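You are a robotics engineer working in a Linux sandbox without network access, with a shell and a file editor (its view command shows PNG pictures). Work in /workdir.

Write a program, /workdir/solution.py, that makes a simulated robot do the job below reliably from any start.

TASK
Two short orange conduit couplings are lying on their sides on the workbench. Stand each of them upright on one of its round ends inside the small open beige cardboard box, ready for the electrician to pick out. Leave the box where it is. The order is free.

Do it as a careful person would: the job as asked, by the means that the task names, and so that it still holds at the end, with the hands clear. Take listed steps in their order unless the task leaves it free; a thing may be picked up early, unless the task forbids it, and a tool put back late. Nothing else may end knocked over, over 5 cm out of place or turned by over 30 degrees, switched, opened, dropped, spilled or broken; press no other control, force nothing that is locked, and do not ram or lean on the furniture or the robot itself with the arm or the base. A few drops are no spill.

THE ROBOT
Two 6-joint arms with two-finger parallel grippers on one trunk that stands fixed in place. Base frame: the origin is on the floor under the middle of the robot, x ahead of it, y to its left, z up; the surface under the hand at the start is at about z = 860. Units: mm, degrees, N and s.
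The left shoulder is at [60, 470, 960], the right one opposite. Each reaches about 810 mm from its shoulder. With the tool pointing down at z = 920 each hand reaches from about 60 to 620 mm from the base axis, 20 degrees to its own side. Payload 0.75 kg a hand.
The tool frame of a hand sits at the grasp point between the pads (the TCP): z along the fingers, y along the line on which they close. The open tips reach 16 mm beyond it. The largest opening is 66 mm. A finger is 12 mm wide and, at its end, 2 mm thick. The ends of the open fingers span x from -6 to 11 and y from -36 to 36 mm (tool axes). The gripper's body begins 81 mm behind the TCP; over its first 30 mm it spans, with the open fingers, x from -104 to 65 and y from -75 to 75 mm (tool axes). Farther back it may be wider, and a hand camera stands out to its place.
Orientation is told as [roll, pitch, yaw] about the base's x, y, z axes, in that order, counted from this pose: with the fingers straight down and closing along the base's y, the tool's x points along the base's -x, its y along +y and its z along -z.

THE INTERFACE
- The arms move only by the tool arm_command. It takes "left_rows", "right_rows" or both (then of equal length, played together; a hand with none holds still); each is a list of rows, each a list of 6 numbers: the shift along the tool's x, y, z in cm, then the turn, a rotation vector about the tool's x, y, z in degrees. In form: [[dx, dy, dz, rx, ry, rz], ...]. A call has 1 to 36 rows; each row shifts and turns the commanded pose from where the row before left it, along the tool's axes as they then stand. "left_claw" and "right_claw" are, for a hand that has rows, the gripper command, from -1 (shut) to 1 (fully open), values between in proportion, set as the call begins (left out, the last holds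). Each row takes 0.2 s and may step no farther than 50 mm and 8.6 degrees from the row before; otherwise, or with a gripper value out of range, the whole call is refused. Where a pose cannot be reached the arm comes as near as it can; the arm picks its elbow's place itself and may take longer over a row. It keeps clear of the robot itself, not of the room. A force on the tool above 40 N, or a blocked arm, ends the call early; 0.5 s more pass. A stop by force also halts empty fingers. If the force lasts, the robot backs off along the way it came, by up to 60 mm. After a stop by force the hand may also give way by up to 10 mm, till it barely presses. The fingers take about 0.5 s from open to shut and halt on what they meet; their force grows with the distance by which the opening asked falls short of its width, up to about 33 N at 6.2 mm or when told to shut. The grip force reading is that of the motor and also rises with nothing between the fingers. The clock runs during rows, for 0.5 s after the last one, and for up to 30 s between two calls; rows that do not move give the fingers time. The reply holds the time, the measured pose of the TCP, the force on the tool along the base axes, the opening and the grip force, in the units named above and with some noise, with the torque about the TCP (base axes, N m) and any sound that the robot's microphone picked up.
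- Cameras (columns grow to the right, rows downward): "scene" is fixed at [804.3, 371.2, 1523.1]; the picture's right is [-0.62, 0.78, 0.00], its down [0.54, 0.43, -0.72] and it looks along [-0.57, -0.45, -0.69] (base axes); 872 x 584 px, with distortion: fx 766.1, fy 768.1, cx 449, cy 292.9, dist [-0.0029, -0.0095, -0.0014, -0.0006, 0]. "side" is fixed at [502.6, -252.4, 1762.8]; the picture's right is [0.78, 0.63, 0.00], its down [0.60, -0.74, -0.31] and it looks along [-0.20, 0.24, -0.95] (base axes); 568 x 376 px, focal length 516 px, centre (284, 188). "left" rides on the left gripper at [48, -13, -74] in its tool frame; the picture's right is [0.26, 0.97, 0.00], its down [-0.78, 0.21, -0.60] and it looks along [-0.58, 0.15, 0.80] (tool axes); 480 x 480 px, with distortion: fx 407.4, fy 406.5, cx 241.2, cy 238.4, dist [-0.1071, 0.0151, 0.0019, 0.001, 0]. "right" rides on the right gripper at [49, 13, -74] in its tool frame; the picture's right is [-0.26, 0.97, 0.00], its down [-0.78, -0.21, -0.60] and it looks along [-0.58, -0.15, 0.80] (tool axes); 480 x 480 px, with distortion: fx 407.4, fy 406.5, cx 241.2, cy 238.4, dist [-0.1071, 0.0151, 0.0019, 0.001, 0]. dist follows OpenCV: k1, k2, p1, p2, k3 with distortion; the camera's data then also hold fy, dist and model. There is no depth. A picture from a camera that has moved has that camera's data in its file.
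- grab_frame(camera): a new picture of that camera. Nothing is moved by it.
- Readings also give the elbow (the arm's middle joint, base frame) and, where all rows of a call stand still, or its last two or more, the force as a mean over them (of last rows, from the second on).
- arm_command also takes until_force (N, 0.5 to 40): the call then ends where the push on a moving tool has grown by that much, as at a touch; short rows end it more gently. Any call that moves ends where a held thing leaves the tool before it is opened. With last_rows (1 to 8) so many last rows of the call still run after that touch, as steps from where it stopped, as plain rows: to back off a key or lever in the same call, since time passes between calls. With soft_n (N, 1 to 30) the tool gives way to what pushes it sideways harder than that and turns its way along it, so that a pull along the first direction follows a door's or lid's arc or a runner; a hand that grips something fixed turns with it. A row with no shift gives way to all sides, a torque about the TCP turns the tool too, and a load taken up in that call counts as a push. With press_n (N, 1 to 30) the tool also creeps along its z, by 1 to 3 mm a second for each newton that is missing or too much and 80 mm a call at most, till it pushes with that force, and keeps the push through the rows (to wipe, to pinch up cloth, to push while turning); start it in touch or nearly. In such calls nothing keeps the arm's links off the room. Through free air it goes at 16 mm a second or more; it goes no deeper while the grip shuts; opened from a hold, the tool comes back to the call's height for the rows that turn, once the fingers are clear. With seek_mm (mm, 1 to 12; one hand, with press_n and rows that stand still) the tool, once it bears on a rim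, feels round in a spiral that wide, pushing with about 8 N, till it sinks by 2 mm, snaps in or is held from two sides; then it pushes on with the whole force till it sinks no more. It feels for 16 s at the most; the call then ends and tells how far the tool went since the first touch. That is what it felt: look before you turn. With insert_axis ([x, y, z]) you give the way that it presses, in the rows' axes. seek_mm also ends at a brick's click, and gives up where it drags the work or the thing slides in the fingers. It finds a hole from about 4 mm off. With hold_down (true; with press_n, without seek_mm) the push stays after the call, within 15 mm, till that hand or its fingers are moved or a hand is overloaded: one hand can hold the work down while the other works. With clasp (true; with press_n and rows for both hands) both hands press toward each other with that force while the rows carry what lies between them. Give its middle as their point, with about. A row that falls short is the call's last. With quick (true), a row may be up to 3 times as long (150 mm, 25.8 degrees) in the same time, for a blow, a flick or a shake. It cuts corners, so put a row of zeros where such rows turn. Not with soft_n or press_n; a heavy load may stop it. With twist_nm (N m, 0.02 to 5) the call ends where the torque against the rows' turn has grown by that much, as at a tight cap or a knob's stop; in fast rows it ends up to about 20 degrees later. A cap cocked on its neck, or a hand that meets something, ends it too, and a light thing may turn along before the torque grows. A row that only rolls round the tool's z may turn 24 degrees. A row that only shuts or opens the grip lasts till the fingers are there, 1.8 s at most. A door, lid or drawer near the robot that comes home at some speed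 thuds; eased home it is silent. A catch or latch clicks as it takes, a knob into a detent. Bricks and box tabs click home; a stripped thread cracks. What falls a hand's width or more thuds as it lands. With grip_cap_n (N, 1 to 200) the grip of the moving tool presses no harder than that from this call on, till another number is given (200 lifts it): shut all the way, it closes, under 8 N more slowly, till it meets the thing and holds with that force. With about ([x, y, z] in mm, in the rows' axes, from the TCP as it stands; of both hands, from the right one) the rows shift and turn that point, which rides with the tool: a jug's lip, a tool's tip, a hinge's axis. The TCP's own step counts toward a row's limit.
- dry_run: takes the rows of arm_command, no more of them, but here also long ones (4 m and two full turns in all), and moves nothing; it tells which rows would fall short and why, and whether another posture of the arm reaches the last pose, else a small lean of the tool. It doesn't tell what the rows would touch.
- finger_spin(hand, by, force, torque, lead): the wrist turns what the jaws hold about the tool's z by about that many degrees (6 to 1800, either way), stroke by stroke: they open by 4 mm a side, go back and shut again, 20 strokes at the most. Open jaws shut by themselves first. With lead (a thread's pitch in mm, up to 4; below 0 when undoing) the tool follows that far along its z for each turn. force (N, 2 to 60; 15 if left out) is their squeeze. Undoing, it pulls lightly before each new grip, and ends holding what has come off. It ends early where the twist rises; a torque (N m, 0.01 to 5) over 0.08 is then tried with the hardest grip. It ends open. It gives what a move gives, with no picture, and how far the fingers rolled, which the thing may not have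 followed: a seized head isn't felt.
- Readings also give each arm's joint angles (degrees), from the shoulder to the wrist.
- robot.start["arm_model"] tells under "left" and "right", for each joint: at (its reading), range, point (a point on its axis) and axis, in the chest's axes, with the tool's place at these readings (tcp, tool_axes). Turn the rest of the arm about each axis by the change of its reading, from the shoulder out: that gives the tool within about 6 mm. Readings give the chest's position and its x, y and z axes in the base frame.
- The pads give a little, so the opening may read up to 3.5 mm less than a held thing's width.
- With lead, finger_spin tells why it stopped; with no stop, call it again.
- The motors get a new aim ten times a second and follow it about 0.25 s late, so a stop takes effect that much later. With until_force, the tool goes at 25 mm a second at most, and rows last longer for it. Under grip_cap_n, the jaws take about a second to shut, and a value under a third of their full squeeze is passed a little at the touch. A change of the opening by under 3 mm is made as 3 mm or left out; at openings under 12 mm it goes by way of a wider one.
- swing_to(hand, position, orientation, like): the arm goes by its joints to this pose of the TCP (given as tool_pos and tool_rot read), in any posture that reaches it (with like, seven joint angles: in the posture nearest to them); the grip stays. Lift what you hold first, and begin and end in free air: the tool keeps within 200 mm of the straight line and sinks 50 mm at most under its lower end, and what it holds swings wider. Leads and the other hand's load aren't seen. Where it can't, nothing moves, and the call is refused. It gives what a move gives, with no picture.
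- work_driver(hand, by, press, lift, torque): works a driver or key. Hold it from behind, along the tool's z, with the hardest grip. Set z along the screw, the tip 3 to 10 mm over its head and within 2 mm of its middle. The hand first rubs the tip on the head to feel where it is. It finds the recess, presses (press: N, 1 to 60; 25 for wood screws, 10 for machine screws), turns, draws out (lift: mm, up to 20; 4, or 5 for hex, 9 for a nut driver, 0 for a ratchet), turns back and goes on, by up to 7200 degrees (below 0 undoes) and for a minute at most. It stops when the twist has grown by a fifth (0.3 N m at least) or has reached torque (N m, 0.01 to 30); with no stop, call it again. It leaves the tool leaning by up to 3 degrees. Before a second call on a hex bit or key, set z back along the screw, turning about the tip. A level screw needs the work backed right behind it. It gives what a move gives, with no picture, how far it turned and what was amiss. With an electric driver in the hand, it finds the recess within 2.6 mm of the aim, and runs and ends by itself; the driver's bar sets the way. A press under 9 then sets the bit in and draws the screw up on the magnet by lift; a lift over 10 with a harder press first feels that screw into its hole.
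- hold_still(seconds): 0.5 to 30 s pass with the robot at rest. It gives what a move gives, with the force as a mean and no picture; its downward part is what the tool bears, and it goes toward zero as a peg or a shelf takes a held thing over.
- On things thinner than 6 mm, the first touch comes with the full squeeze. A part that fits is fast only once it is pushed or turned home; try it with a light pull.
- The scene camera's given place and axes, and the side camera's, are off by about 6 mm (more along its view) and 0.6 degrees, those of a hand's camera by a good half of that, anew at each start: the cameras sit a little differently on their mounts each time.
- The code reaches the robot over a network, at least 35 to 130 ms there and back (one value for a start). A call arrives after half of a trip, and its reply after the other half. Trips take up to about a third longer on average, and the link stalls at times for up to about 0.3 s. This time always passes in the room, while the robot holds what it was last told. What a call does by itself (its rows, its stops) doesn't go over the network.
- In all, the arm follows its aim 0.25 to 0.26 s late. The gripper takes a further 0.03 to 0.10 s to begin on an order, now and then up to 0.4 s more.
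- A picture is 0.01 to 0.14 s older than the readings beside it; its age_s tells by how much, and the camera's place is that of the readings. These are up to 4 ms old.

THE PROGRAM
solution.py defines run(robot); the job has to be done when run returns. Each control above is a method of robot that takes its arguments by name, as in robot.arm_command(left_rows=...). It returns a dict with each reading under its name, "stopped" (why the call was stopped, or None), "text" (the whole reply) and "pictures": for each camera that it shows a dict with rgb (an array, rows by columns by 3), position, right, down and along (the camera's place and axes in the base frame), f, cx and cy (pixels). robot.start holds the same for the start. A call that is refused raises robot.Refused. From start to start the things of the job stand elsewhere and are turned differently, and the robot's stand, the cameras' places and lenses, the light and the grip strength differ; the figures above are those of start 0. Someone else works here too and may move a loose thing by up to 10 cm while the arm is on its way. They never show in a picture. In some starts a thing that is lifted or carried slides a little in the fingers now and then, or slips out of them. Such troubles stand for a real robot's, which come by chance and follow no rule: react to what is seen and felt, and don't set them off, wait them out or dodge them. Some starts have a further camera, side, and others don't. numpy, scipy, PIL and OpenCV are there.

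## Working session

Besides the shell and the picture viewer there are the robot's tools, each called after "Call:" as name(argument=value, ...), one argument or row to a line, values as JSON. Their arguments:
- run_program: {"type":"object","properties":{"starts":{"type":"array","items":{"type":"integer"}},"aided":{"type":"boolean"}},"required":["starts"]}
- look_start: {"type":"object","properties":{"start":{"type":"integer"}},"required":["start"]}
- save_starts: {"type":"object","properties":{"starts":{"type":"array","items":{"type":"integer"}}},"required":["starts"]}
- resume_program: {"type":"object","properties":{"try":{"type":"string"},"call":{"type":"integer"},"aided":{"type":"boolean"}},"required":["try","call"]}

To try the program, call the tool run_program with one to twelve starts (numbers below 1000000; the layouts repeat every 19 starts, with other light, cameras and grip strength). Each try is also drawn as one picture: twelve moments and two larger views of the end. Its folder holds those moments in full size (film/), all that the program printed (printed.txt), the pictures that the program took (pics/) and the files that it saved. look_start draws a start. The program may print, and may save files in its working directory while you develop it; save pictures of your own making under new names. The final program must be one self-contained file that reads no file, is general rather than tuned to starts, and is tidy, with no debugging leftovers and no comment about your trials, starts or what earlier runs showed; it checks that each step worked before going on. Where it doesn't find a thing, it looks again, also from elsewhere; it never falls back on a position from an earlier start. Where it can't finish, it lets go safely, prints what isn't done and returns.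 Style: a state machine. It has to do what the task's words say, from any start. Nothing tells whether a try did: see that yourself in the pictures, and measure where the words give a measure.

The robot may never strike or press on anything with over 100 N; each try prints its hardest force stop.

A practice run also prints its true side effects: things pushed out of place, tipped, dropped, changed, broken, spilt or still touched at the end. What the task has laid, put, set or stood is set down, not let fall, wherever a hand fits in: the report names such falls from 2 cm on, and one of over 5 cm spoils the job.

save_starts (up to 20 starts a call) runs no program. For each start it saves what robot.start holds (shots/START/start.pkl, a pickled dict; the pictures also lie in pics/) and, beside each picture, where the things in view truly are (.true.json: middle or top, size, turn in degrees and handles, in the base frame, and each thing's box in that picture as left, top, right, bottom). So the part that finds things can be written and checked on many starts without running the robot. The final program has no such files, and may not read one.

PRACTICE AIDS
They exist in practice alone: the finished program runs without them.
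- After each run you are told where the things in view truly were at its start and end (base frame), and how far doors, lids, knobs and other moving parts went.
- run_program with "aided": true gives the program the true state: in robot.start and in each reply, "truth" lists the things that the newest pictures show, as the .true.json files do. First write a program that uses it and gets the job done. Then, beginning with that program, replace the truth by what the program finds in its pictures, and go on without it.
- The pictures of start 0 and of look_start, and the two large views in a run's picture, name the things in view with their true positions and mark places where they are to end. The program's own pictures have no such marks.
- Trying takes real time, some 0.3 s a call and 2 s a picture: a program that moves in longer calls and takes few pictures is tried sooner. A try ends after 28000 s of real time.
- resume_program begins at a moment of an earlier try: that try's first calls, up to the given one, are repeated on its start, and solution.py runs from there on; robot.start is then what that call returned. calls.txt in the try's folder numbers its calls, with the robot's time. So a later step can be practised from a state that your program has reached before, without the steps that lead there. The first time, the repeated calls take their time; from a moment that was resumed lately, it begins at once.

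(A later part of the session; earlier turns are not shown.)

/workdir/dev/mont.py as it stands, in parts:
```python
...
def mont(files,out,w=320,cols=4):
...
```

Call:
run_program(
  starts=[7000,7001,7002,7003,7004,7005,7006,7007,7008,7009,7010,7011],
  aided=false,
)

```text
start 7000: the program ran to its end; ended at 410 s after 236 calls; force stops 0; side effects: none; picture: runs/027_start7000/film.png
truly, at the start (base frame, mm): conduit coupling middle [404.0, -325.0, 873.0], turned -4.0 degrees; small open box middle [329.0, -160.0, 885.0], turned 130.0 degrees; conduit coupling middle [553.0, -47.0, 873.0], turned 57.0 degrees; battery charger middle [400.0, -440.0, 889.0], turned -180.0 degrees; battery charger plug middle [325.0, -638.0, 1020.0], turned -180.0 degrees; battery pack middle [524.0, -335.0, 891.0], turned 0.0 degrees; cordless drill middle [527.0, -224.0, 891.0], turned 0.0 degrees; battery charger cord middle [348.0, -592.0, 894.0]; cordless drill trigger middle [558.0, -220.0, 891.0], slid to -0.0 (shut 0.0, open 7.0); cordless drill direction switch middle [520.0, -125.0, 896.0], turned to 0.0 degrees (shut 0.0, open 40.0)
truly, at the end (base frame, mm): conduit coupling middle [320.0, -149.0, 886.0], turned 17.0 degrees; small open box middle [329.0, -160.0, 885.0], turned 130.0 degrees; conduit coupling middle [344.0, -177.0, 886.0], turned -103.0 degrees; battery charger plug middle [325.0, -638.0, 1020.0], turned -180.0 degrees; battery charger middle [400.0, -440.0, 889.0], turned -180.0 degrees; battery charger cord middle [348.0, -592.0, 894.0]; battery pack middle [524.0, -335.0, 891.0], turned 0.0 degrees; cordless drill middle [527.0, -224.0, 891.0], turned 0.0 degrees; cordless drill trigger middle [558.0,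 -220.0, 891.0], slid to -0.0 (shut 0.0, open 7.0); cordless drill direction switch middle [520.0, -125.0, 896.0], turned to 0.0 degrees (shut 0.0, open 40.0)
truly, parts that move: cordless drill trigger slides from 0 (shut) to 7 (open) mm: -0 at the start, -0 to -0 on the way, -0 at the end; cordless drill direction switch turns from 0 (shut) to 40 (open) degrees: 0 at the start, 0 to 0 on the way, 0 at the end; cordless drill chuck turns from 0 (shut) to 360 (open) degrees: 0 at the start, 0 to 0 on the way, 0 at the end; impact driver direction switch turns from 0 (shut) to 40 (open) degrees: 0 at the start, 0 to 0 on the way, 0 at the end; brad nailer trigger slides from 0 (shut) to 7 (open) mm: -0 at the start, -0 to -0 on the way, -0 at the end; nailer safety nose slides from 0 (shut) to 6 (open) mm: -0 at the start, -0 to -0 on the way, -0 at the end; impact driver trigger slides from 0 (shut) to 7 (open) mm: -0 at the start, -0 to -0 on the way, -0 at the end; impact driver chuck turns from 0 (shut) to 360 (open) degrees: 0 at the start, 0 to 0 on the way, 0 at the end
Both couplings stand upright in the box.

start 7001: the program ran to its end; ended at 286 s after 167 calls; force stops 0; side effects: none; picture: runs/027_start7001/film.png
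truly, at the start (base frame, mm): conduit coupling middle [288.0, -123.0, 873.0], turned 113.0 degrees; small open box middle [349.0, 69.0, 885.0], turned 10.0 degrees; conduit coupling middle [549.0, 24.0, 873.0], turned -7.0 degrees; cordless drill direction switch middle [520.0, -25.0, 896.0], turned to 0.0 degrees (shut 0.0, open 40.0); cordless drill middle [527.0, -124.0, 891.0], turned 0.0 degrees; battery charger middle [400.0, -340.0, 889.0], turned -180.0 degrees; cordless drill trigger middle [558.0, -120.0, 891.0], slid to -0.0 (shut 0.0, open 7.0); battery pack middle [524.0, -235.0, 891.0], turned 0.0 degrees; cordless drill chuck middle [615.0, -70.0, 891.0], turned to 0.0 degrees (shut 0.0, open 360.0); pack one charge check button middle [579.0, -236.0, 879.0], slid to -0.0 (shut 0.0, open 4.0); battery charger plug middle [325.0, -538.0, 1020.0], turned -180.0 degrees
truly, at the end (base frame, mm): conduit coupling middle [364.0, 72.0, 886.0], turned -161.0 degrees; small open box middle [349.0, 69.0, 885.0], turned 10.0 degrees; conduit coupling middle [329.0, 65.0, 886.0], turned 125.0 degrees; battery charger plug middle [325.0, -538.0, 1020.0], turned -180.0 degrees; battery charger cord middle [348.0, -492.0, 894.0]; battery charger middle [400.0, -340.0, 889.0], turned -180.0 degrees; battery pack middle [524.0, -235.0, 891.0], turned 0.0 degrees; pack one charge check button middle [579.0, -236.0, 879.0], slid to -0.0 (shut 0.0, open 4.0); battery pack middle [624.0, -465.0, 891.0], turned 0.0 degrees
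truly, parts that move: cordless drill direction switch turns from 0 (shut) to 40 (open) degrees: 0 at the start, 0 to 0.2 on the way, 0.2 at the end; cordless drill trigger slides from 0 (shut) to 7 (open) mm: -0 at the start, -0 to -0 on the way, -0 at the end; cordless drill chuck turns from 0 (shut) to 360 (open) degrees: 0 at the start, 0 to 0 on the way, -0 at the end; pack one charge check button slides from 0 (shut) to 4 (open) mm: -0 at the start, -0 to -0 on the way, -0 at the end; impact driver direction switch turns from 0 (shut) to 40 (open) degrees: 0 at the start, 0 to 0 on the way, 0 at the end; brad nailer trigger slides from 0 (shut) to 7 (open) mm: -0 at the start, -0 to -0 on the way, -0 at the end; nailer safety nose slides from 0 (shut) to 6 (open) mm: -0 at the start, -0 to -0 on the way, -0 at the end
Both couplings stand upright in the box.

start 7002: the program ran to its end; ended at 263 s after 142 calls; force stops 0; side effects: none; picture: runs/027_start7002/film.png
truly, at the start (base frame, mm): conduit coupling middle [284.0, -138.0, 873.0], turned -90.0 degrees; small open box middle [346.0, -10.0, 885.0], turned 95.0 degrees; conduit coupling middle [462.0, 133.0, 873.0], turned 128.0 degrees; cordless drill direction switch middle [520.0, -125.0, 896.0], turned to 0.0 degrees (shut 0.0, open 40.0); cordless drill middle [527.0, -224.0, 891.0], turned 0.0 degrees; cordless drill trigger middle [558.0, -220.0, 891.0], slid to -0.0 (shut 0.0, open 7.0); battery pack middle [524.0, -335.0, 891.0], turned 0.0 degrees; battery charger middle [400.0, -440.0, 889.0], turned -180.0 degrees; cordless drill chuck middle [615.0, -170.0, 891.0], turned to 0.0 degrees (shut 0.0, open 360.0)
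truly, at the end (base frame, mm): conduit coupling middle [362.0, -2.0, 886.0], turned -121.0 degrees; small open box middle [346.0, -10.0, 885.0], turned 95.0 degrees; conduit coupling middle [334.0, -19.0, 886.0], turned -129.0 degrees; battery charger middle [400.0, -440.0, 889.0], turned -180.0 degrees; battery charger cord middle [348.0, -592.0, 894.0]; battery pack middle [524.0, -335.0, 891.0], turned 0.0 degrees; cordless drill middle [527.0, -224.0, 891.0], turned 0.0 degrees; cordless drill trigger middle [558.0, -220.0, 891.0], slid to -0.0 (shut 0.0, open 7.0); cordless drill direction switch middle [520.0, -125.0, 896.0], turned to 0.0 degrees (shut 0.0, open 40.0); brad nailer middle [650.0, -469.0, 891.0], turned 0.0 degrees
truly, parts that move: cordless drill direction switch turns from 0 (shut) to 40 (open) degrees: 0 at the start, 0 to 0 on the way, 0 at the end; cordless drill trigger slides from 0 (shut) to 7 (open) mm: -0 at the start, -0 to -0 on the way, -0 at the end; cordless drill chuck turns from 0 (shut) to 360 (open) degrees: 0 at the start, 0 to 0 on the way, 0 at the end
Both couplings stand upright in the box.

start 7003: the program ran to its end; ended at 317 s after 179 calls; force stops 0; side effects: none; picture: runs/027_start7003/film.png
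truly, at the start (base frame, mm): conduit coupling middle [395.0, -196.0, 873.0], turned 30.0 degrees; small open box middle [531.0, 1.0, 885.0], turned -58.0 degrees; conduit coupling middle [485.0, 155.0, 873.0], turned 54.0 degrees; battery charger middle [450.0, -390.0, 889.0], turned -180.0 degrees; cordless drill middle [577.0, -174.0, 891.0], turned 0.0 degrees; cordless drill direction switch middle [570.0, -75.0, 896.0], turned to 0.0 degrees (shut 0.0, open 40.0); battery pack middle [574.0, -285.0, 891.0], turned 0.0 degrees; cordless drill trigger middle [608.0, -170.0, 891.0], slid to -0.0 (shut 0.0, open 7.0); pack one charge check button middle [629.0, -286.0, 879.0], slid to -0.0 (shut 0.0, open 4.0); cordless drill chuck middle [665.0, -120.0, 891.0], turned to 0.0 degrees (shut 0.0, open 360.0); battery charger cord middle [398.0, -542.0, 894.0]
truly, at the end (base frame, mm): conduit coupling middle [523.0, -12.0, 886.0], turned -115.0 degrees; small open box middle [531.0, 1.0, 885.0], turned -58.0 degrees; conduit coupling middle [539.0, 14.0, 886.0], turned -63.0 degrees; battery charger cord middle [398.0, -542.0, 894.0]; battery charger middle [450.0, -390.0, 889.0], turned -180.0 degrees; battery pack middle [574.0, -285.0, 891.0], turned 0.0 degrees
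truly, parts that move: cordless drill direction switch turns from 0 (shut) to 40 (open) degrees: 0 at the start, 0 to 0 on the way, 0 at the end; cordless drill trigger slides from 0 (shut) to 7 (open) mm: -0 at the start, -0 to -0 on the way, -0 at the end; pack one charge check button slides from 0 (shut) to 4 (open) mm: -0 at the start, -0 to -0 on the way, -0 at the end; cordless drill chuck turns from 0 (shut) to 360 (open) degrees: 0 at the start, 0 to 0 on the way, 0 at the end; brad nailer trigger slides from 0 (shut) to 7 (open) mm: -0 at the start, -0 to -0 on the way, -0 at the end; nailer safety nose slides from 0 (shut) to 6 (open) mm: -0 at the start, -0 to -0 on the way, -0 at the end; impact driver direction switch turns from 0 (shut) to 40 (open) degrees: 0 at the start, 0 to 0 on the way, 0 at the end; glue stick slides from 0 (shut) to 50 (open) mm: 0 at the start, 0 to 0 on the way, 0 at the end
Both couplings stand upright in the box.

start 7004: the program ran to its end; ended at 279 s after 155 calls; force stops 0; side effects: none; picture: runs/027_start7004/film.png
truly, at the start (base frame, mm): conduit coupling middle [602.0, 52.0, 873.0], turned 98.0 degrees; small open box middle [429.0, 198.0, 885.0], turned 115.0 degrees; conduit coupling middle [591.0, 237.0, 873.0], turned 158.0 degrees; battery charger plug middle [425.0, -538.0, 1020.0], turned -180.0 degrees; battery charger cord middle [448.0, -492.0, 894.0]; battery charger middle [500.0, -340.0, 889.0], turned -180.0 degrees
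truly, at the end (base frame, mm): conduit coupling middle [421.0, 210.0, 886.0], turned 159.0 degrees; small open box middle [429.0, 198.0, 885.0], turned 115.0 degrees; conduit coupling middle [436.0, 179.0, 886.0], turned -164.0 degrees; battery charger plug middle [425.0, -538.0, 1020.0], turned -180.0 degrees; battery charger cord middle [448.0, -492.0, 894.0]; battery charger middle [500.0, -340.0, 889.0], turned -180.0 degrees
truly, parts that move: cordless drill direction switch turns from 0 (shut) to 40 (open) degrees: 0 at the start, 0 to 0 on the way, 0 at the end; cordless drill chuck turns from 0 (shut) to 360 (open) degrees: 0 at the start, 0 to 0 on the way, 0 at the end; cordless drill trigger slides from 0 (shut) to 7 (open) mm: -0 at the start, -0 to -0 on the way, -0 at the end; impact driver direction switch turns from 0 (shut) to 40 (open) degrees: 0 at the start, 0 to 0 on the way, 0 at the end; pack one charge check button slides from 0 (shut) to 4 (open) mm: -0 at the start, -0 to -0 on the way, -0 at the end; brad nailer trigger slides from 0 (shut) to 7 (open) mm: -0 at the start, -0 to -0 on the way, -0 at the end; impact driver trigger slides from 0 (shut) to 7 (open) mm: -0 at the start, -0 to -0 on the way, -0 at the end
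Both couplings stand upright in the box.

start 7005: the program ran to its end; ended at 285 s after 165 calls; force stops 0; side effects: none; picture: runs/027_start7005/film.png
truly, at the start (base frame, mm): conduit coupling middle [485.0, 73.0, 873.0], turned -177.0 degrees; small open box middle [363.0, 135.0, 885.0], turned -90.0 degrees; conduit coupling middle [505.0, 230.0, 873.0], turned -133.0 degrees; cordless drill direction switch middle [570.0, -25.0, 896.0], turned to 0.0 degrees (shut 0.0, open 40.0); cordless drill middle [577.0, -124.0, 891.0], turned 0.0 degrees; cordless drill trigger middle [608.0, -120.0, 891.0], slid to -0.0 (shut 0.0, open 7.0); battery pack middle [574.0, -235.0, 891.0], turned 0.0 degrees; battery charger middle [450.0, -340.0, 889.0], turned -180.0 degrees; cordless drill chuck middle [665.0, -70.0, 891.0], turned to 0.0 degrees (shut 0.0, open 360.0)
truly, at the end (base frame, mm): conduit coupling middle [362.0, 156.0, 886.0], turned -5.0 degrees; small open box middle [363.0, 135.0, 885.0], turned -90.0 degrees; conduit coupling middle [363.0, 121.0, 886.0], turned 155.0 degrees; battery charger plug middle [375.0, -538.0, 1020.0], turned -180.0 degrees; battery charger cord middle [398.0, -492.0, 894.0]; battery charger middle [450.0, -340.0, 889.0], turned -180.0 degrees; battery pack middle [574.0, -235.0, 891.0], turned 0.0 degrees
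truly, parts that move: cordless drill direction switch turns from 0 (shut) to 40 (open) degrees: 0 at the start, 0 to 0 on the way, 0 at the end; cordless drill trigger slides from 0 (shut) to 7 (open) mm: -0 at the start, -0 to -0 on the way, -0 at the end; cordless drill chuck turns from 0 (shut) to 360 (open) degrees: 0 at the start, 0 to 0 on the way, 0 at the end; impact driver direction switch turns from 0 (shut) to 40 (open) degrees: 0 at the start, 0 to 0 on the way, 0 at the end; pack one charge check button slides from 0 (shut) to 4 (open) mm: -0 at the start, -0 to -0 on the way, -0 at the end; brad nailer trigger slides from 0 (shut) to 7 (open) mm: -0 at the start, -0 to -0 on the way, -0 at the end
Both couplings stand upright in the box.

start 7006: the program ran to its end; ended at 229 s after 130 calls; force stops 0; side effects: none; picture: runs/027_start7006/film.png
truly, at the start (base frame, mm): conduit coupling middle [383.0, -112.0, 873.0], turned -37.0 degrees; small open box middle [425.0, -18.0, 885.0], turned -168.0 degrees; conduit coupling middle [516.0, 157.0, 873.0], turned -153.0 degrees; battery charger middle [500.0, -340.0, 889.0], turned -180.0 degrees; cordless drill direction switch middle [620.0, -25.0, 896.0], turned to 0.0 degrees (shut 0.0, open 40.0); cordless drill middle [627.0, -124.0, 891.0], turned 0.0 degrees; battery pack middle [624.0, -235.0, 891.0], turned 0.0 degrees; cordless drill trigger middle [658.0, -120.0, 891.0], slid to -0.0 (shut 0.0, open 7.0)
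truly, at the end (base frame, mm): conduit coupling middle [417.0, -5.0, 886.0], turned -24.0 degrees; small open box middle [425.0, -18.0, 885.0], turned -168.0 degrees; conduit coupling middle [443.0, -28.0, 886.0], turned -32.0 degrees; battery charger plug middle [425.0, -538.0, 1020.0], turned -180.0 degrees; battery charger cord middle [448.0, -492.0, 894.0]; battery charger middle [500.0, -340.0, 889.0], turned -180.0 degrees
truly, parts that move: cordless drill direction switch turns from 0 (shut) to 40 (open) degrees: 0 at the start, 0 to 0 on the way, 0 at the end; cordless drill trigger slides from 0 (shut) to 7 (open) mm: -0 at the start, -0 to -0 on the way, -0 at the end; cordless drill chuck turns from 0 (shut) to 360 (open) degrees: 0 at the start, 0 to 0 on the way, 0 at the end; pack one charge check button slides from 0 (shut) to 4 (open) mm: -0 at the start, -0 to -0 on the way, -0 at the end; brad nailer trigger slides from 0 (shut) to 7 (open) mm: -0 at the start, -0 to -0 on the way, -0 at the end; impact driver direction switch turns from 0 (shut) to 40 (open) degrees: 0 at the start, 0 to 0 on the way, 0 at the end
Both couplings stand upright in the box.

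start 7007: the program ran to its end; ended at 243 s after 143 calls; force stops 0; side effects: none; picture: runs/027_start7007/film.png
truly, at the start (base frame, mm): conduit coupling middle [423.0, -62.0, 873.0], turned -76.0 degrees; small open box middle [380.0, 158.0, 885.0], turned 108.0 degrees; conduit coupling middle [584.0, 182.0, 873.0], turned 133.0 degrees; cordless drill direction switch middle [570.0, -25.0, 896.0], turned to 0.0 degrees (shut 0.0, open 40.0); cordless drill middle [577.0, -124.0, 891.0], turned 0.0 degrees; cordless drill trigger middle [608.0, -120.0, 891.0], slid to -0.0 (shut 0.0, open 7.0); battery charger middle [450.0, -340.0, 889.0], turned -180.0 degrees; battery pack middle [574.0, -235.0, 891.0], turned 0.0 degrees; cordless drill chuck middle [665.0, -70.0, 891.0], turned to 0.0 degrees (shut 0.0, open 360.0)
truly, at the end (base frame, mm): conduit coupling middle [373.0, 178.0, 886.0], turned 120.0 degrees; small open box middle [380.0, 158.0, 885.0], turned 108.0 degrees; conduit coupling middle [377.0, 141.0, 886.0], turned -128.0 degrees; battery charger plug middle [375.0, -538.0, 1020.0], turned -180.0 degrees; battery charger cord middle [398.0, -492.0, 894.0]; battery charger middle [450.0, -340.0, 889.0], turned -180.0 degrees; battery pack middle [574.0, -235.0, 891.0], turned 0.0 degrees
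truly, parts that move: cordless drill direction switch turns from 0 (shut) to 40 (open) degrees: 0 at the start, 0 to 0 on the way, 0 at the end; cordless drill trigger slides from 0 (shut) to 7 (open) mm: -0 at the start, -0 to -0 on the way, -0 at the end; cordless drill chuck turns from 0 (shut) to 360 (open) degrees: 0 at the start, 0 to 0 on the way, 0 at the end; brad nailer trigger slides from 0 (shut) to 7 (open) mm: -0 at the start, -0 to -0 on the way, -0 at the end; nailer safety nose slides from 0 (shut) to 6 (open) mm: -0 at the start, -0 to -0 on the way, -0 at the end; glue stick slides from 0 (shut) to 50 (open) mm: 0 at the start, 0 to 0 on the way, 0 at the end; impact driver direction switch turns from 0 (shut) to 40 (open) degrees: 0 at the start, 0 to 0 on the way, 0 at the end; impact driver trigger slides from 0 (shut) to 7 (open) mm: -0 at the start, -0 to -0 on the way, -0 at the end
Both couplings stand upright in the box.

start 7008: the program ran to its end; ended at 293 s after 167 calls; force stops 0; side effects: none; picture: runs/027_start7008/film.png
truly, at the start (base frame, mm): conduit coupling middle [329.0, -82.0, 873.0], turned -25.0 degrees; small open box middle [433.0, 87.0, 885.0], turned 130.0 degrees; conduit coupling middle [566.0, -19.0, 873.0], turned 164.0 degrees; cordless drill direction switch middle [520.0, -125.0, 896.0], turned to 0.0 degrees (shut 0.0, open 40.0); cordless drill middle [527.0, -224.0, 891.0], turned 0.0 degrees; cordless drill trigger middle [558.0, -220.0, 891.0], slid to -0.0 (shut 0.0, open 7.0); battery pack middle [524.0, -335.0, 891.0], turned 0.0 degrees; cordless drill chuck middle [615.0, -170.0, 891.0], turned to 0.0 degrees (shut 0.0, open 360.0); battery charger middle [400.0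, -440.0, 889.0], turned -180.0 degrees
truly, at the end (base frame, mm): conduit coupling middle [419.0, 102.0, 886.0], turned 132.0 degrees; small open box middle [433.0, 87.0, 885.0], turned 130.0 degrees; conduit coupling middle [443.0, 75.0, 886.0], turned 3.0 degrees; battery charger plug middle [325.0, -638.0, 1020.0], turned -180.0 degrees; battery charger middle [400.0, -440.0, 889.0], turned -180.0 degrees; battery charger cord middle [348.0, -592.0, 894.0]; battery pack middle [524.0, -335.0, 891.0], turned 0.0 degrees; cordless drill middle [527.0, -224.0, 891.0], turned 0.0 degrees; cordless drill trigger middle [558.0, -220.0, 891.0], slid to -0.0 (shut 0.0, open 7.0); cordless drill direction switch middle [520.0, -125.0, 896.0], turned to 0.0 degrees (shut 0.0, open 40.0); brad nailer middle [650.0, -469.0, 891.0], turned 0.0 degrees
truly, parts that move: cordless drill direction switch turns from 0 (shut) to 40 (open) degrees: 0 at the start, 0 to 0 on the way, 0 at the end; cordless drill trigger slides from 0 (shut) to 7 (open) mm: -0 at the start, -0 to -0 on the way, -0 at the end; cordless drill chuck turns from 0 (shut) to 360 (open) degrees: 0 at the start, 0 to 0 on the way, 0 at the end; impact driver direction switch turns from 0 (shut) to 40 (open) degrees: 0 at the start, 0 to 0 on the way, 0 at the end; brad nailer trigger slides from 0 (shut) to 7 (open) mm: -0 at the start, -0 to -0 on the way, -0 at the end; nailer safety nose slides from 0 (shut) to 6 (open) mm: -0 at the start, -0 to -0 on the way, -0 at the end; impact driver trigger slides from 0 (shut) to 7 (open) mm: -0 at the start, -0 to -0 on the way, -0 at the end; impact driver chuck turns from 0 (shut) to 360 (open) degrees: 0 at the start, 0 to 0 on the way, 0 at the end
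Both couplings stand upright in the box.

start 7009: the program ran to its end; ended at 235 s after 135 calls; force stops 0; side effects: none; picture: runs/027_start7009/film.png
truly, at the start (base frame, mm): conduit coupling middle [338.0, -79.0, 873.0], turned -96.0 degrees; small open box middle [446.0, 110.0, 885.0], turned 69.0 degrees; conduit coupling middle [710.0, 203.0, 873.0], turned 142.0 degrees; cordless drill direction switch middle [570.0, -25.0, 896.0], turned to 0.0 degrees (shut 0.0, open 40.0); cordless drill middle [577.0, -124.0, 891.0], turned 0.0 degrees; battery charger middle [450.0, -340.0, 889.0], turned -180.0 degrees; battery pack middle [574.0, -235.0, 891.0], turned 0.0 degrees; cordless drill trigger middle [608.0, -120.0, 891.0], slid to -0.0 (shut 0.0, open 7.0); pack one charge check button middle [629.0, -236.0, 879.0], slid to -0.0 (shut 0.0, open 4.0); cordless drill chuck middle [665.0, -70.0, 891.0], turned to 0.0 degrees (shut 0.0, open 360.0)
truly, at the end (base frame, mm): conduit coupling middle [466.0, 118.0, 886.0], turned -59.0 degrees; small open box middle [446.0, 110.0, 885.0], turned 69.0 degrees; conduit coupling middle [432.0, 107.0, 886.0], turned -65.0 degrees; battery charger plug middle [375.0, -538.0, 1020.0], turned -180.0 degrees; battery charger cord middle [398.0, -492.0, 894.0]; battery charger middle [450.0, -340.0, 889.0], turned -180.0 degrees; battery pack middle [574.0, -235.0, 891.0], turned 0.0 degrees
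truly, parts that move: cordless drill direction switch turns from 0 (shut) to 40 (open) degrees: 0 at the start, 0 to 0 on the way, 0 at the end; cordless drill trigger slides from 0 (shut) to 7 (open) mm: -0 at the start, -0 to -0 on the way, -0 at the end; pack one charge check button slides from 0 (shut) to 4 (open) mm: -0 at the start, -0 to -0 on the way, -0 at the end; cordless drill chuck turns from 0 (shut) to 360 (open) degrees: 0 at the start, 0 to 0 on the way, 0 at the end; impact driver direction switch turns from 0 (shut) to 40 (open) degrees: 0 at the start, 0 to 0 on the way, 0 at the end; brad nailer trigger slides from 0 (shut) to 7 (open) mm: -0 at the start, -0 to -0 on the way, -0 at the end; nailer safety nose slides from 0 (shut) to 6 (open) mm: -0 at the start, -0 to -0 on the way, -0 at the end; pack three charge check button slides from 0 (shut) to 4 (open) mm: -0 at the start, -0 to -0 on the way, -0 at the end
Both couplings stand upright in the box.

start 7010: the program ran to its end; ended at 289 s after 156 calls; force stops 0; side effects: none; picture: runs/027_start7010/film.png
truly, at the start (base frame, mm): conduit coupling middle [388.0, -39.0, 873.0], turned 138.0 degrees; small open box middle [500.0, 34.0, 885.0], turned 177.0 degrees; conduit coupling middle [640.0, 89.0, 873.0], turned -38.0 degrees; cordless drill direction switch middle [620.0, -125.0, 896.0], turned to 0.0 degrees (shut 0.0, open 40.0); cordless drill middle [627.0, -224.0, 891.0], turned 0.0 degrees
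truly, at the end (base frame, mm): conduit coupling middle [523.0, 25.0, 886.0], turned -60.0 degrees; small open box middle [500.0, 34.0, 885.0], turned 177.0 degrees; conduit coupling middle [486.0, 34.0, 886.0], turned 135.0 degrees; battery charger middle [500.0, -440.0, 889.0], turned -180.0 degrees; battery charger cord middle [448.0, -592.0, 894.0]; battery pack middle [624.0, -335.0, 891.0], turned 0.0 degrees
truly, parts that move: cordless drill direction switch turns from 0 (shut) to 40 (open) degrees: 0 at the start, 0 to 0 on the way, 0 at the end; cordless drill chuck turns from 0 (shut) to 360 (open) degrees: 0 at the start, 0 to 0 on the way, 0 at the end; cordless drill trigger slides from 0 (shut) to 7 (open) mm: -0 at the start, -0 to -0 on the way, -0 at the end; brad nailer trigger slides from 0 (shut) to 7 (open) mm: -0 at the start, -0 to -0 on the way, -0 at the end; impact driver direction switch turns from 0 (shut) to 40 (open) degrees: 0 at the start, 0 to 0 on the way, 0 at the end; impact driver chuck turns from 0 (shut) to 360 (open) degrees: 0 at the start, 0 to 0 on the way, 0 at the end
Both couplings stand upright in the box.

start 7011: the program ran to its end; ended at 322 s after 176 calls; force stops 0; side effects: none; picture: runs/027_start7011/film.png
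truly, at the start (base frame, mm): conduit coupling middle [423.0, -236.0, 873.0], turned -9.0 degrees; small open box middle [502.0, -5.0, 885.0], turned -106.0 degrees; conduit coupling middle [469.0, 181.0, 873.0], turned 95.0 degrees; cordless drill direction switch middle [520.0, -75.0, 896.0], turned to 0.0 degrees (shut 0.0, open 40.0); cordless drill middle [527.0, -174.0, 891.0], turned 0.0 degrees; cordless drill trigger middle [558.0, -170.0, 891.0], slid to -0.0 (shut 0.0, open 7.0); battery pack middle [524.0, -285.0, 891.0], turned 0.0 degrees; battery charger middle [400.0, -390.0, 889.0], turned -180.0 degrees; cordless drill chuck middle [615.0, -120.0, 891.0], turned to 0.0 degrees (shut 0.0, open 360.0); pack one charge check button middle [579.0, -286.0, 879.0], slid to -0.0 (shut 0.0, open 4.0)
truly, at the end (base frame, mm): conduit coupling middle [491.0, 8.0, 886.0], turned -95.0 degrees; small open box middle [502.0, -5.0, 885.0], turned -106.0 degrees; conduit coupling middle [513.0, -22.0, 886.0], turned -21.0 degrees; battery charger plug middle [325.0, -588.0, 1020.0], turned -180.0 degrees; battery charger cord middle [348.0, -542.0, 894.0]; battery charger middle [400.0, -390.0, 889.0], turned -180.0 degrees; battery pack middle [524.0, -285.0, 891.0], turned 0.0 degrees; pack one charge check button middle [579.0, -286.0, 879.0], slid to -0.0 (shut 0.0, open 4.0); cordless drill middle [527.0, -174.0, 891.0], turned 0.0 degrees; battery pack middle [624.0, -515.0, 891.0], turned 0.0 degrees; brad nailer middle [650.0, -419.0, 891.0], turned 0.0 degrees; cordless drill trigger middle [558.0, -170.0, 891.0], slid to -0.0 (shut 0.0, open 7.0)
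truly, parts that move: cordless drill direction switch turns from 0 (shut) to 40 (open) degrees: 0 at the start, 0 to 0 on the way, 0 at the end; cordless drill trigger slides from 0 (shut) to 7 (open) mm: -0 at the start, -0 to -0 on the way, -0 at the end; cordless drill chuck turns from 0 (shut) to 360 (open) degrees: 0 at the start, 0 to 0 on the way, 0 at the end; pack one charge check button slides from 0 (shut) to 4 (open) mm: -0 at the start, -0 to -0 on the way, -0 at the end; impact driver direction switch turns from 0 (shut) to 40 (open) degrees: 0 at the start, 0 to 0 on the way, 0 at the end; brad nailer trigger slides from 0 (shut) to 7 (open) mm: -0 at the start, -0 to -0 on the way, -0 at the end; nailer safety nose slides from 0 (shut) to 6 (open) mm: -0 at the start, -0 to -0 on the way, -0 at the end; impact driver trigger slides from 0 (shut) to 7 (open) mm: -0 at the start, -0 to -0 on the way, -0 at the end
Both couplings stand upright in the box.
```

View /workdir/runs/027_start7001/film.png

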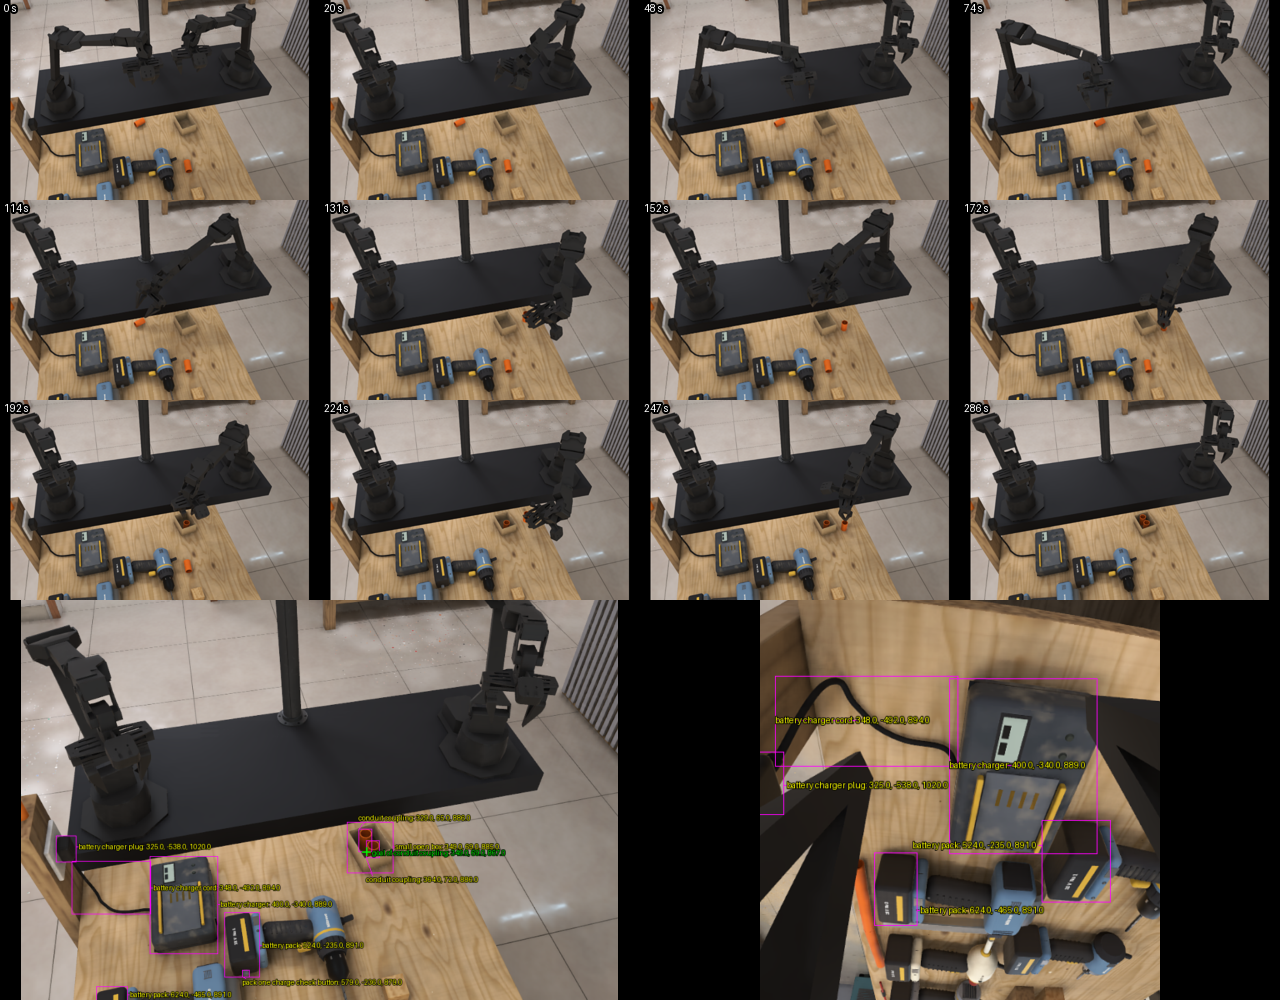

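```bash
cd /workdir && ls runs/027_start7001 runs/027_start7001/film && cat runs/027_start7001/printed.txt && head -5 runs/027_start7001/calls.txt | cut -c1-200; ls dev; cat src/p*.py | grep -v '#DEV$' | diff - solution.py && echo "solution.py is the final build"
```

```text
runs/027_start7001:
calls.txt
film
film.png
pics
printed.txt
solution.py

runs/027_start7001/film:
00_0s.png
01_20s.png
02_48s.png
03_74s.png
04_114s.png
05_131s.png
06_152s.png
07_172s.png
08_192s.png
09_224s.png
10_247s.png
11_286s.png
Both couplings stand upright in the box.
1 0.8 s swing_to
2 4.1 s arm_command
3 4.9 s swing_to
4 8.2 s arm_command
5 8.2 s grab_frame
ba.py
base.py
com.py
e1.py
e2.py
e3.py
e4.py
e5.py
e6.py
fit.py
fr.py
fr2.py
fr3.py
held.pkl
mk_held.py
mont.py
off.py
resume_tail.py
sb.sh
sub.py
t_all.py
t_b.py
t_box.py
t_c.py
t_h.py
t_h2.py
t_h3.py
t_h4.py
t_h5.py
t_h6.py
t_held.py
t_inbox.py
t_inbox2.py
t_lean.py
t_lean2.py
t_lean3.py
t_loop.py
t_m.py
t_map.py
t_map2.py
t_moved.py
t_o.py
t_p.py
t_place.py
t_place2.py
t_plan.py
t_re.py
t_u.py
t_zoom.py
solution.py is the final build
```

```bash
cd /workdir && ls runs/027_start7001/pics | tr '\n' ' '; echo; awk '$2>185 && $2<225' runs/027_start7001/calls.txt; cat dev/mont.py | head -30
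```

```text
000_left.json 000_left.png 000_right.json 000_right.png 000_scene.json 000_scene.png 000_side.json 000_side.png 006_scene.json 006_scene.png 009_left.json 009_left.png 011_left.json 011_left.png 014_left.json 014_left.png 016_left.json 016_left.png 019_left.json 019_left.png 021_left.json 021_left.png 025_right.json 025_right.png 028_right.json 028_right.png 030_right.json 030_right.png 033_right.json 033_right.png 035_right.json 035_right.png 038_right.json 038_right.png 039_scene.json 039_scene.png 041_right.json 041_right.png 044_right.json 044_right.png 046_right.json 046_right.png 049_right.json 049_right.png 051_right.json 051_right.png 054_right.json 054_right.png 056_right.json 056_right.png 061_left.json 061_left.png 062_scene.json 062_scene.png 071_left.json 071_left.png 074_left.json 074_left.png 075_scene.json 075_scene.png 087_scene.json 087_scene.png 090_left.json 090_left.png 092_left.json 092_left.png 095_left.json 095_left.png 098_left.json 098_left.png 099_scene.json 099_scene.png 110_left.json 110_left.png 113_left.json 113_left.png 114_scene.json 114_scene.png 124_scene.json 124_scene.png 127_left.json 127_left.png 129_left.json 129_left.png 132_left.json 132_left.png 133_scene.json 133_scene.png 145_left.json 145_left.png 147_left.json 147_left.png 148_scene.json 148_scene.png 159_scene.json 159_scene.png 162_left.json 162_left.png 164_left.json 164_left.png 165_scene.json 165_scene.png 173_left.json 173_left.png 176_left.json 176_left.png 177_scene.json 177_scene.png 186_scene.json 186_scene.png 189_left.json 189_left.png 191_left.json 191_left.png 
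97 185.3 s arm_command
98 186.2 s arm_command
99 187.1 s arm_command
100 188.1 s arm_command
101 190.3 s arm_command
102 192.4 s arm_command
103 192.4 s grab_frame
104 194.6 s arm_command
105 196.8 s arm_command
106 196.8 s grab_frame
107 199.4 s arm_command
108 199.5 s grab_frame
109 205.0 s arm_command
110 205.0 s grab_frame
111 205.1 s grab_frame
112 207.3 s arm_command
113 208.2 s arm_command
114 209.2 s arm_command
115 210.5 s arm_command
116 211.8 s arm_command
117 212.8 s arm_command
118 213.7 s arm_command
119 214.7 s arm_command
120 217.0 s arm_command
121 219.1 s arm_command
122 219.2 s grab_frame
123 223.5 s arm_command
124 223.5 s grab_frame
125 223.7 s grab_frame
126 224.9 s arm_command
import sys, cv2, numpy as np, glob, os
def mont(files,out,w=320,cols=4):
    ims=[]
    for f in files:
        i=cv2.imread(f) if isinstance(f,str) else f
        k=w/max(i.shape[:2]); i=cv2.resize(i,None,fx=k,fy=k,interpolation=cv2.INTER_AREA if k<1 else cv2.INTER_CUBIC)
        if isinstance(f,str): cv2.putText(i,os.path.basename(f)[:-4],(4,16),0,.5,(0,255,0),1)
        ims.append(i)
    h=max(i.shape[0] for i in ims)
    ims=[cv2.copyMakeBorder(i,0,h-i.shape[0],0,w-i.shape[1],0) for i in ims]
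    while len(ims)%cols: ims.append(ims[0]*0)
    cv2.imwrite(out,np.vstack([np.hstack(ims[k:k+cols]) for k in range(0,len(ims),cols)]))
if __name__=='__main__':
    mont(sys.argv[3:],'/workdir/pics/m.png',int(sys.argv[1]),int(sys.argv[2]))
```

```bash
cd /workdir && python3 - <<'E'
import cv2,numpy as np,sys
sys.path.insert(0,'dev')
from mont import mont
d='runs/027_start7001/pics/'
a=cv2.imread(d+'124_scene.png');b=cv2.imread(d+'148_scene.png');c=cv2.imread(d+'133_scene.png')
w=np.s_[400:584,330:620]
diff=cv2.convertScaleAbs(cv2.absdiff(cv2.GaussianBlur(a,(0,0),1),cv2.GaussianBlur(b,(0,0),1)),alpha=4)
mont([d+'132_left.png',d+'145_left.png',c[250:584,300:700],a[w],b[w],diff[w]],'pics/m.png',480,3)
g=lambda i:np.float32(cv2.cvtColor(i,cv2.COLOR_BGR2GRAY))
x=np.s_[420:570,330:500]
print(a.shape, cv2.phaseCorrelate(g(a)[x],g(b)[x]))
E
```

```text
(584, 872, 3) ((-0.001693301262449154, -0.025859516801858717), 0.994398981694822)
```

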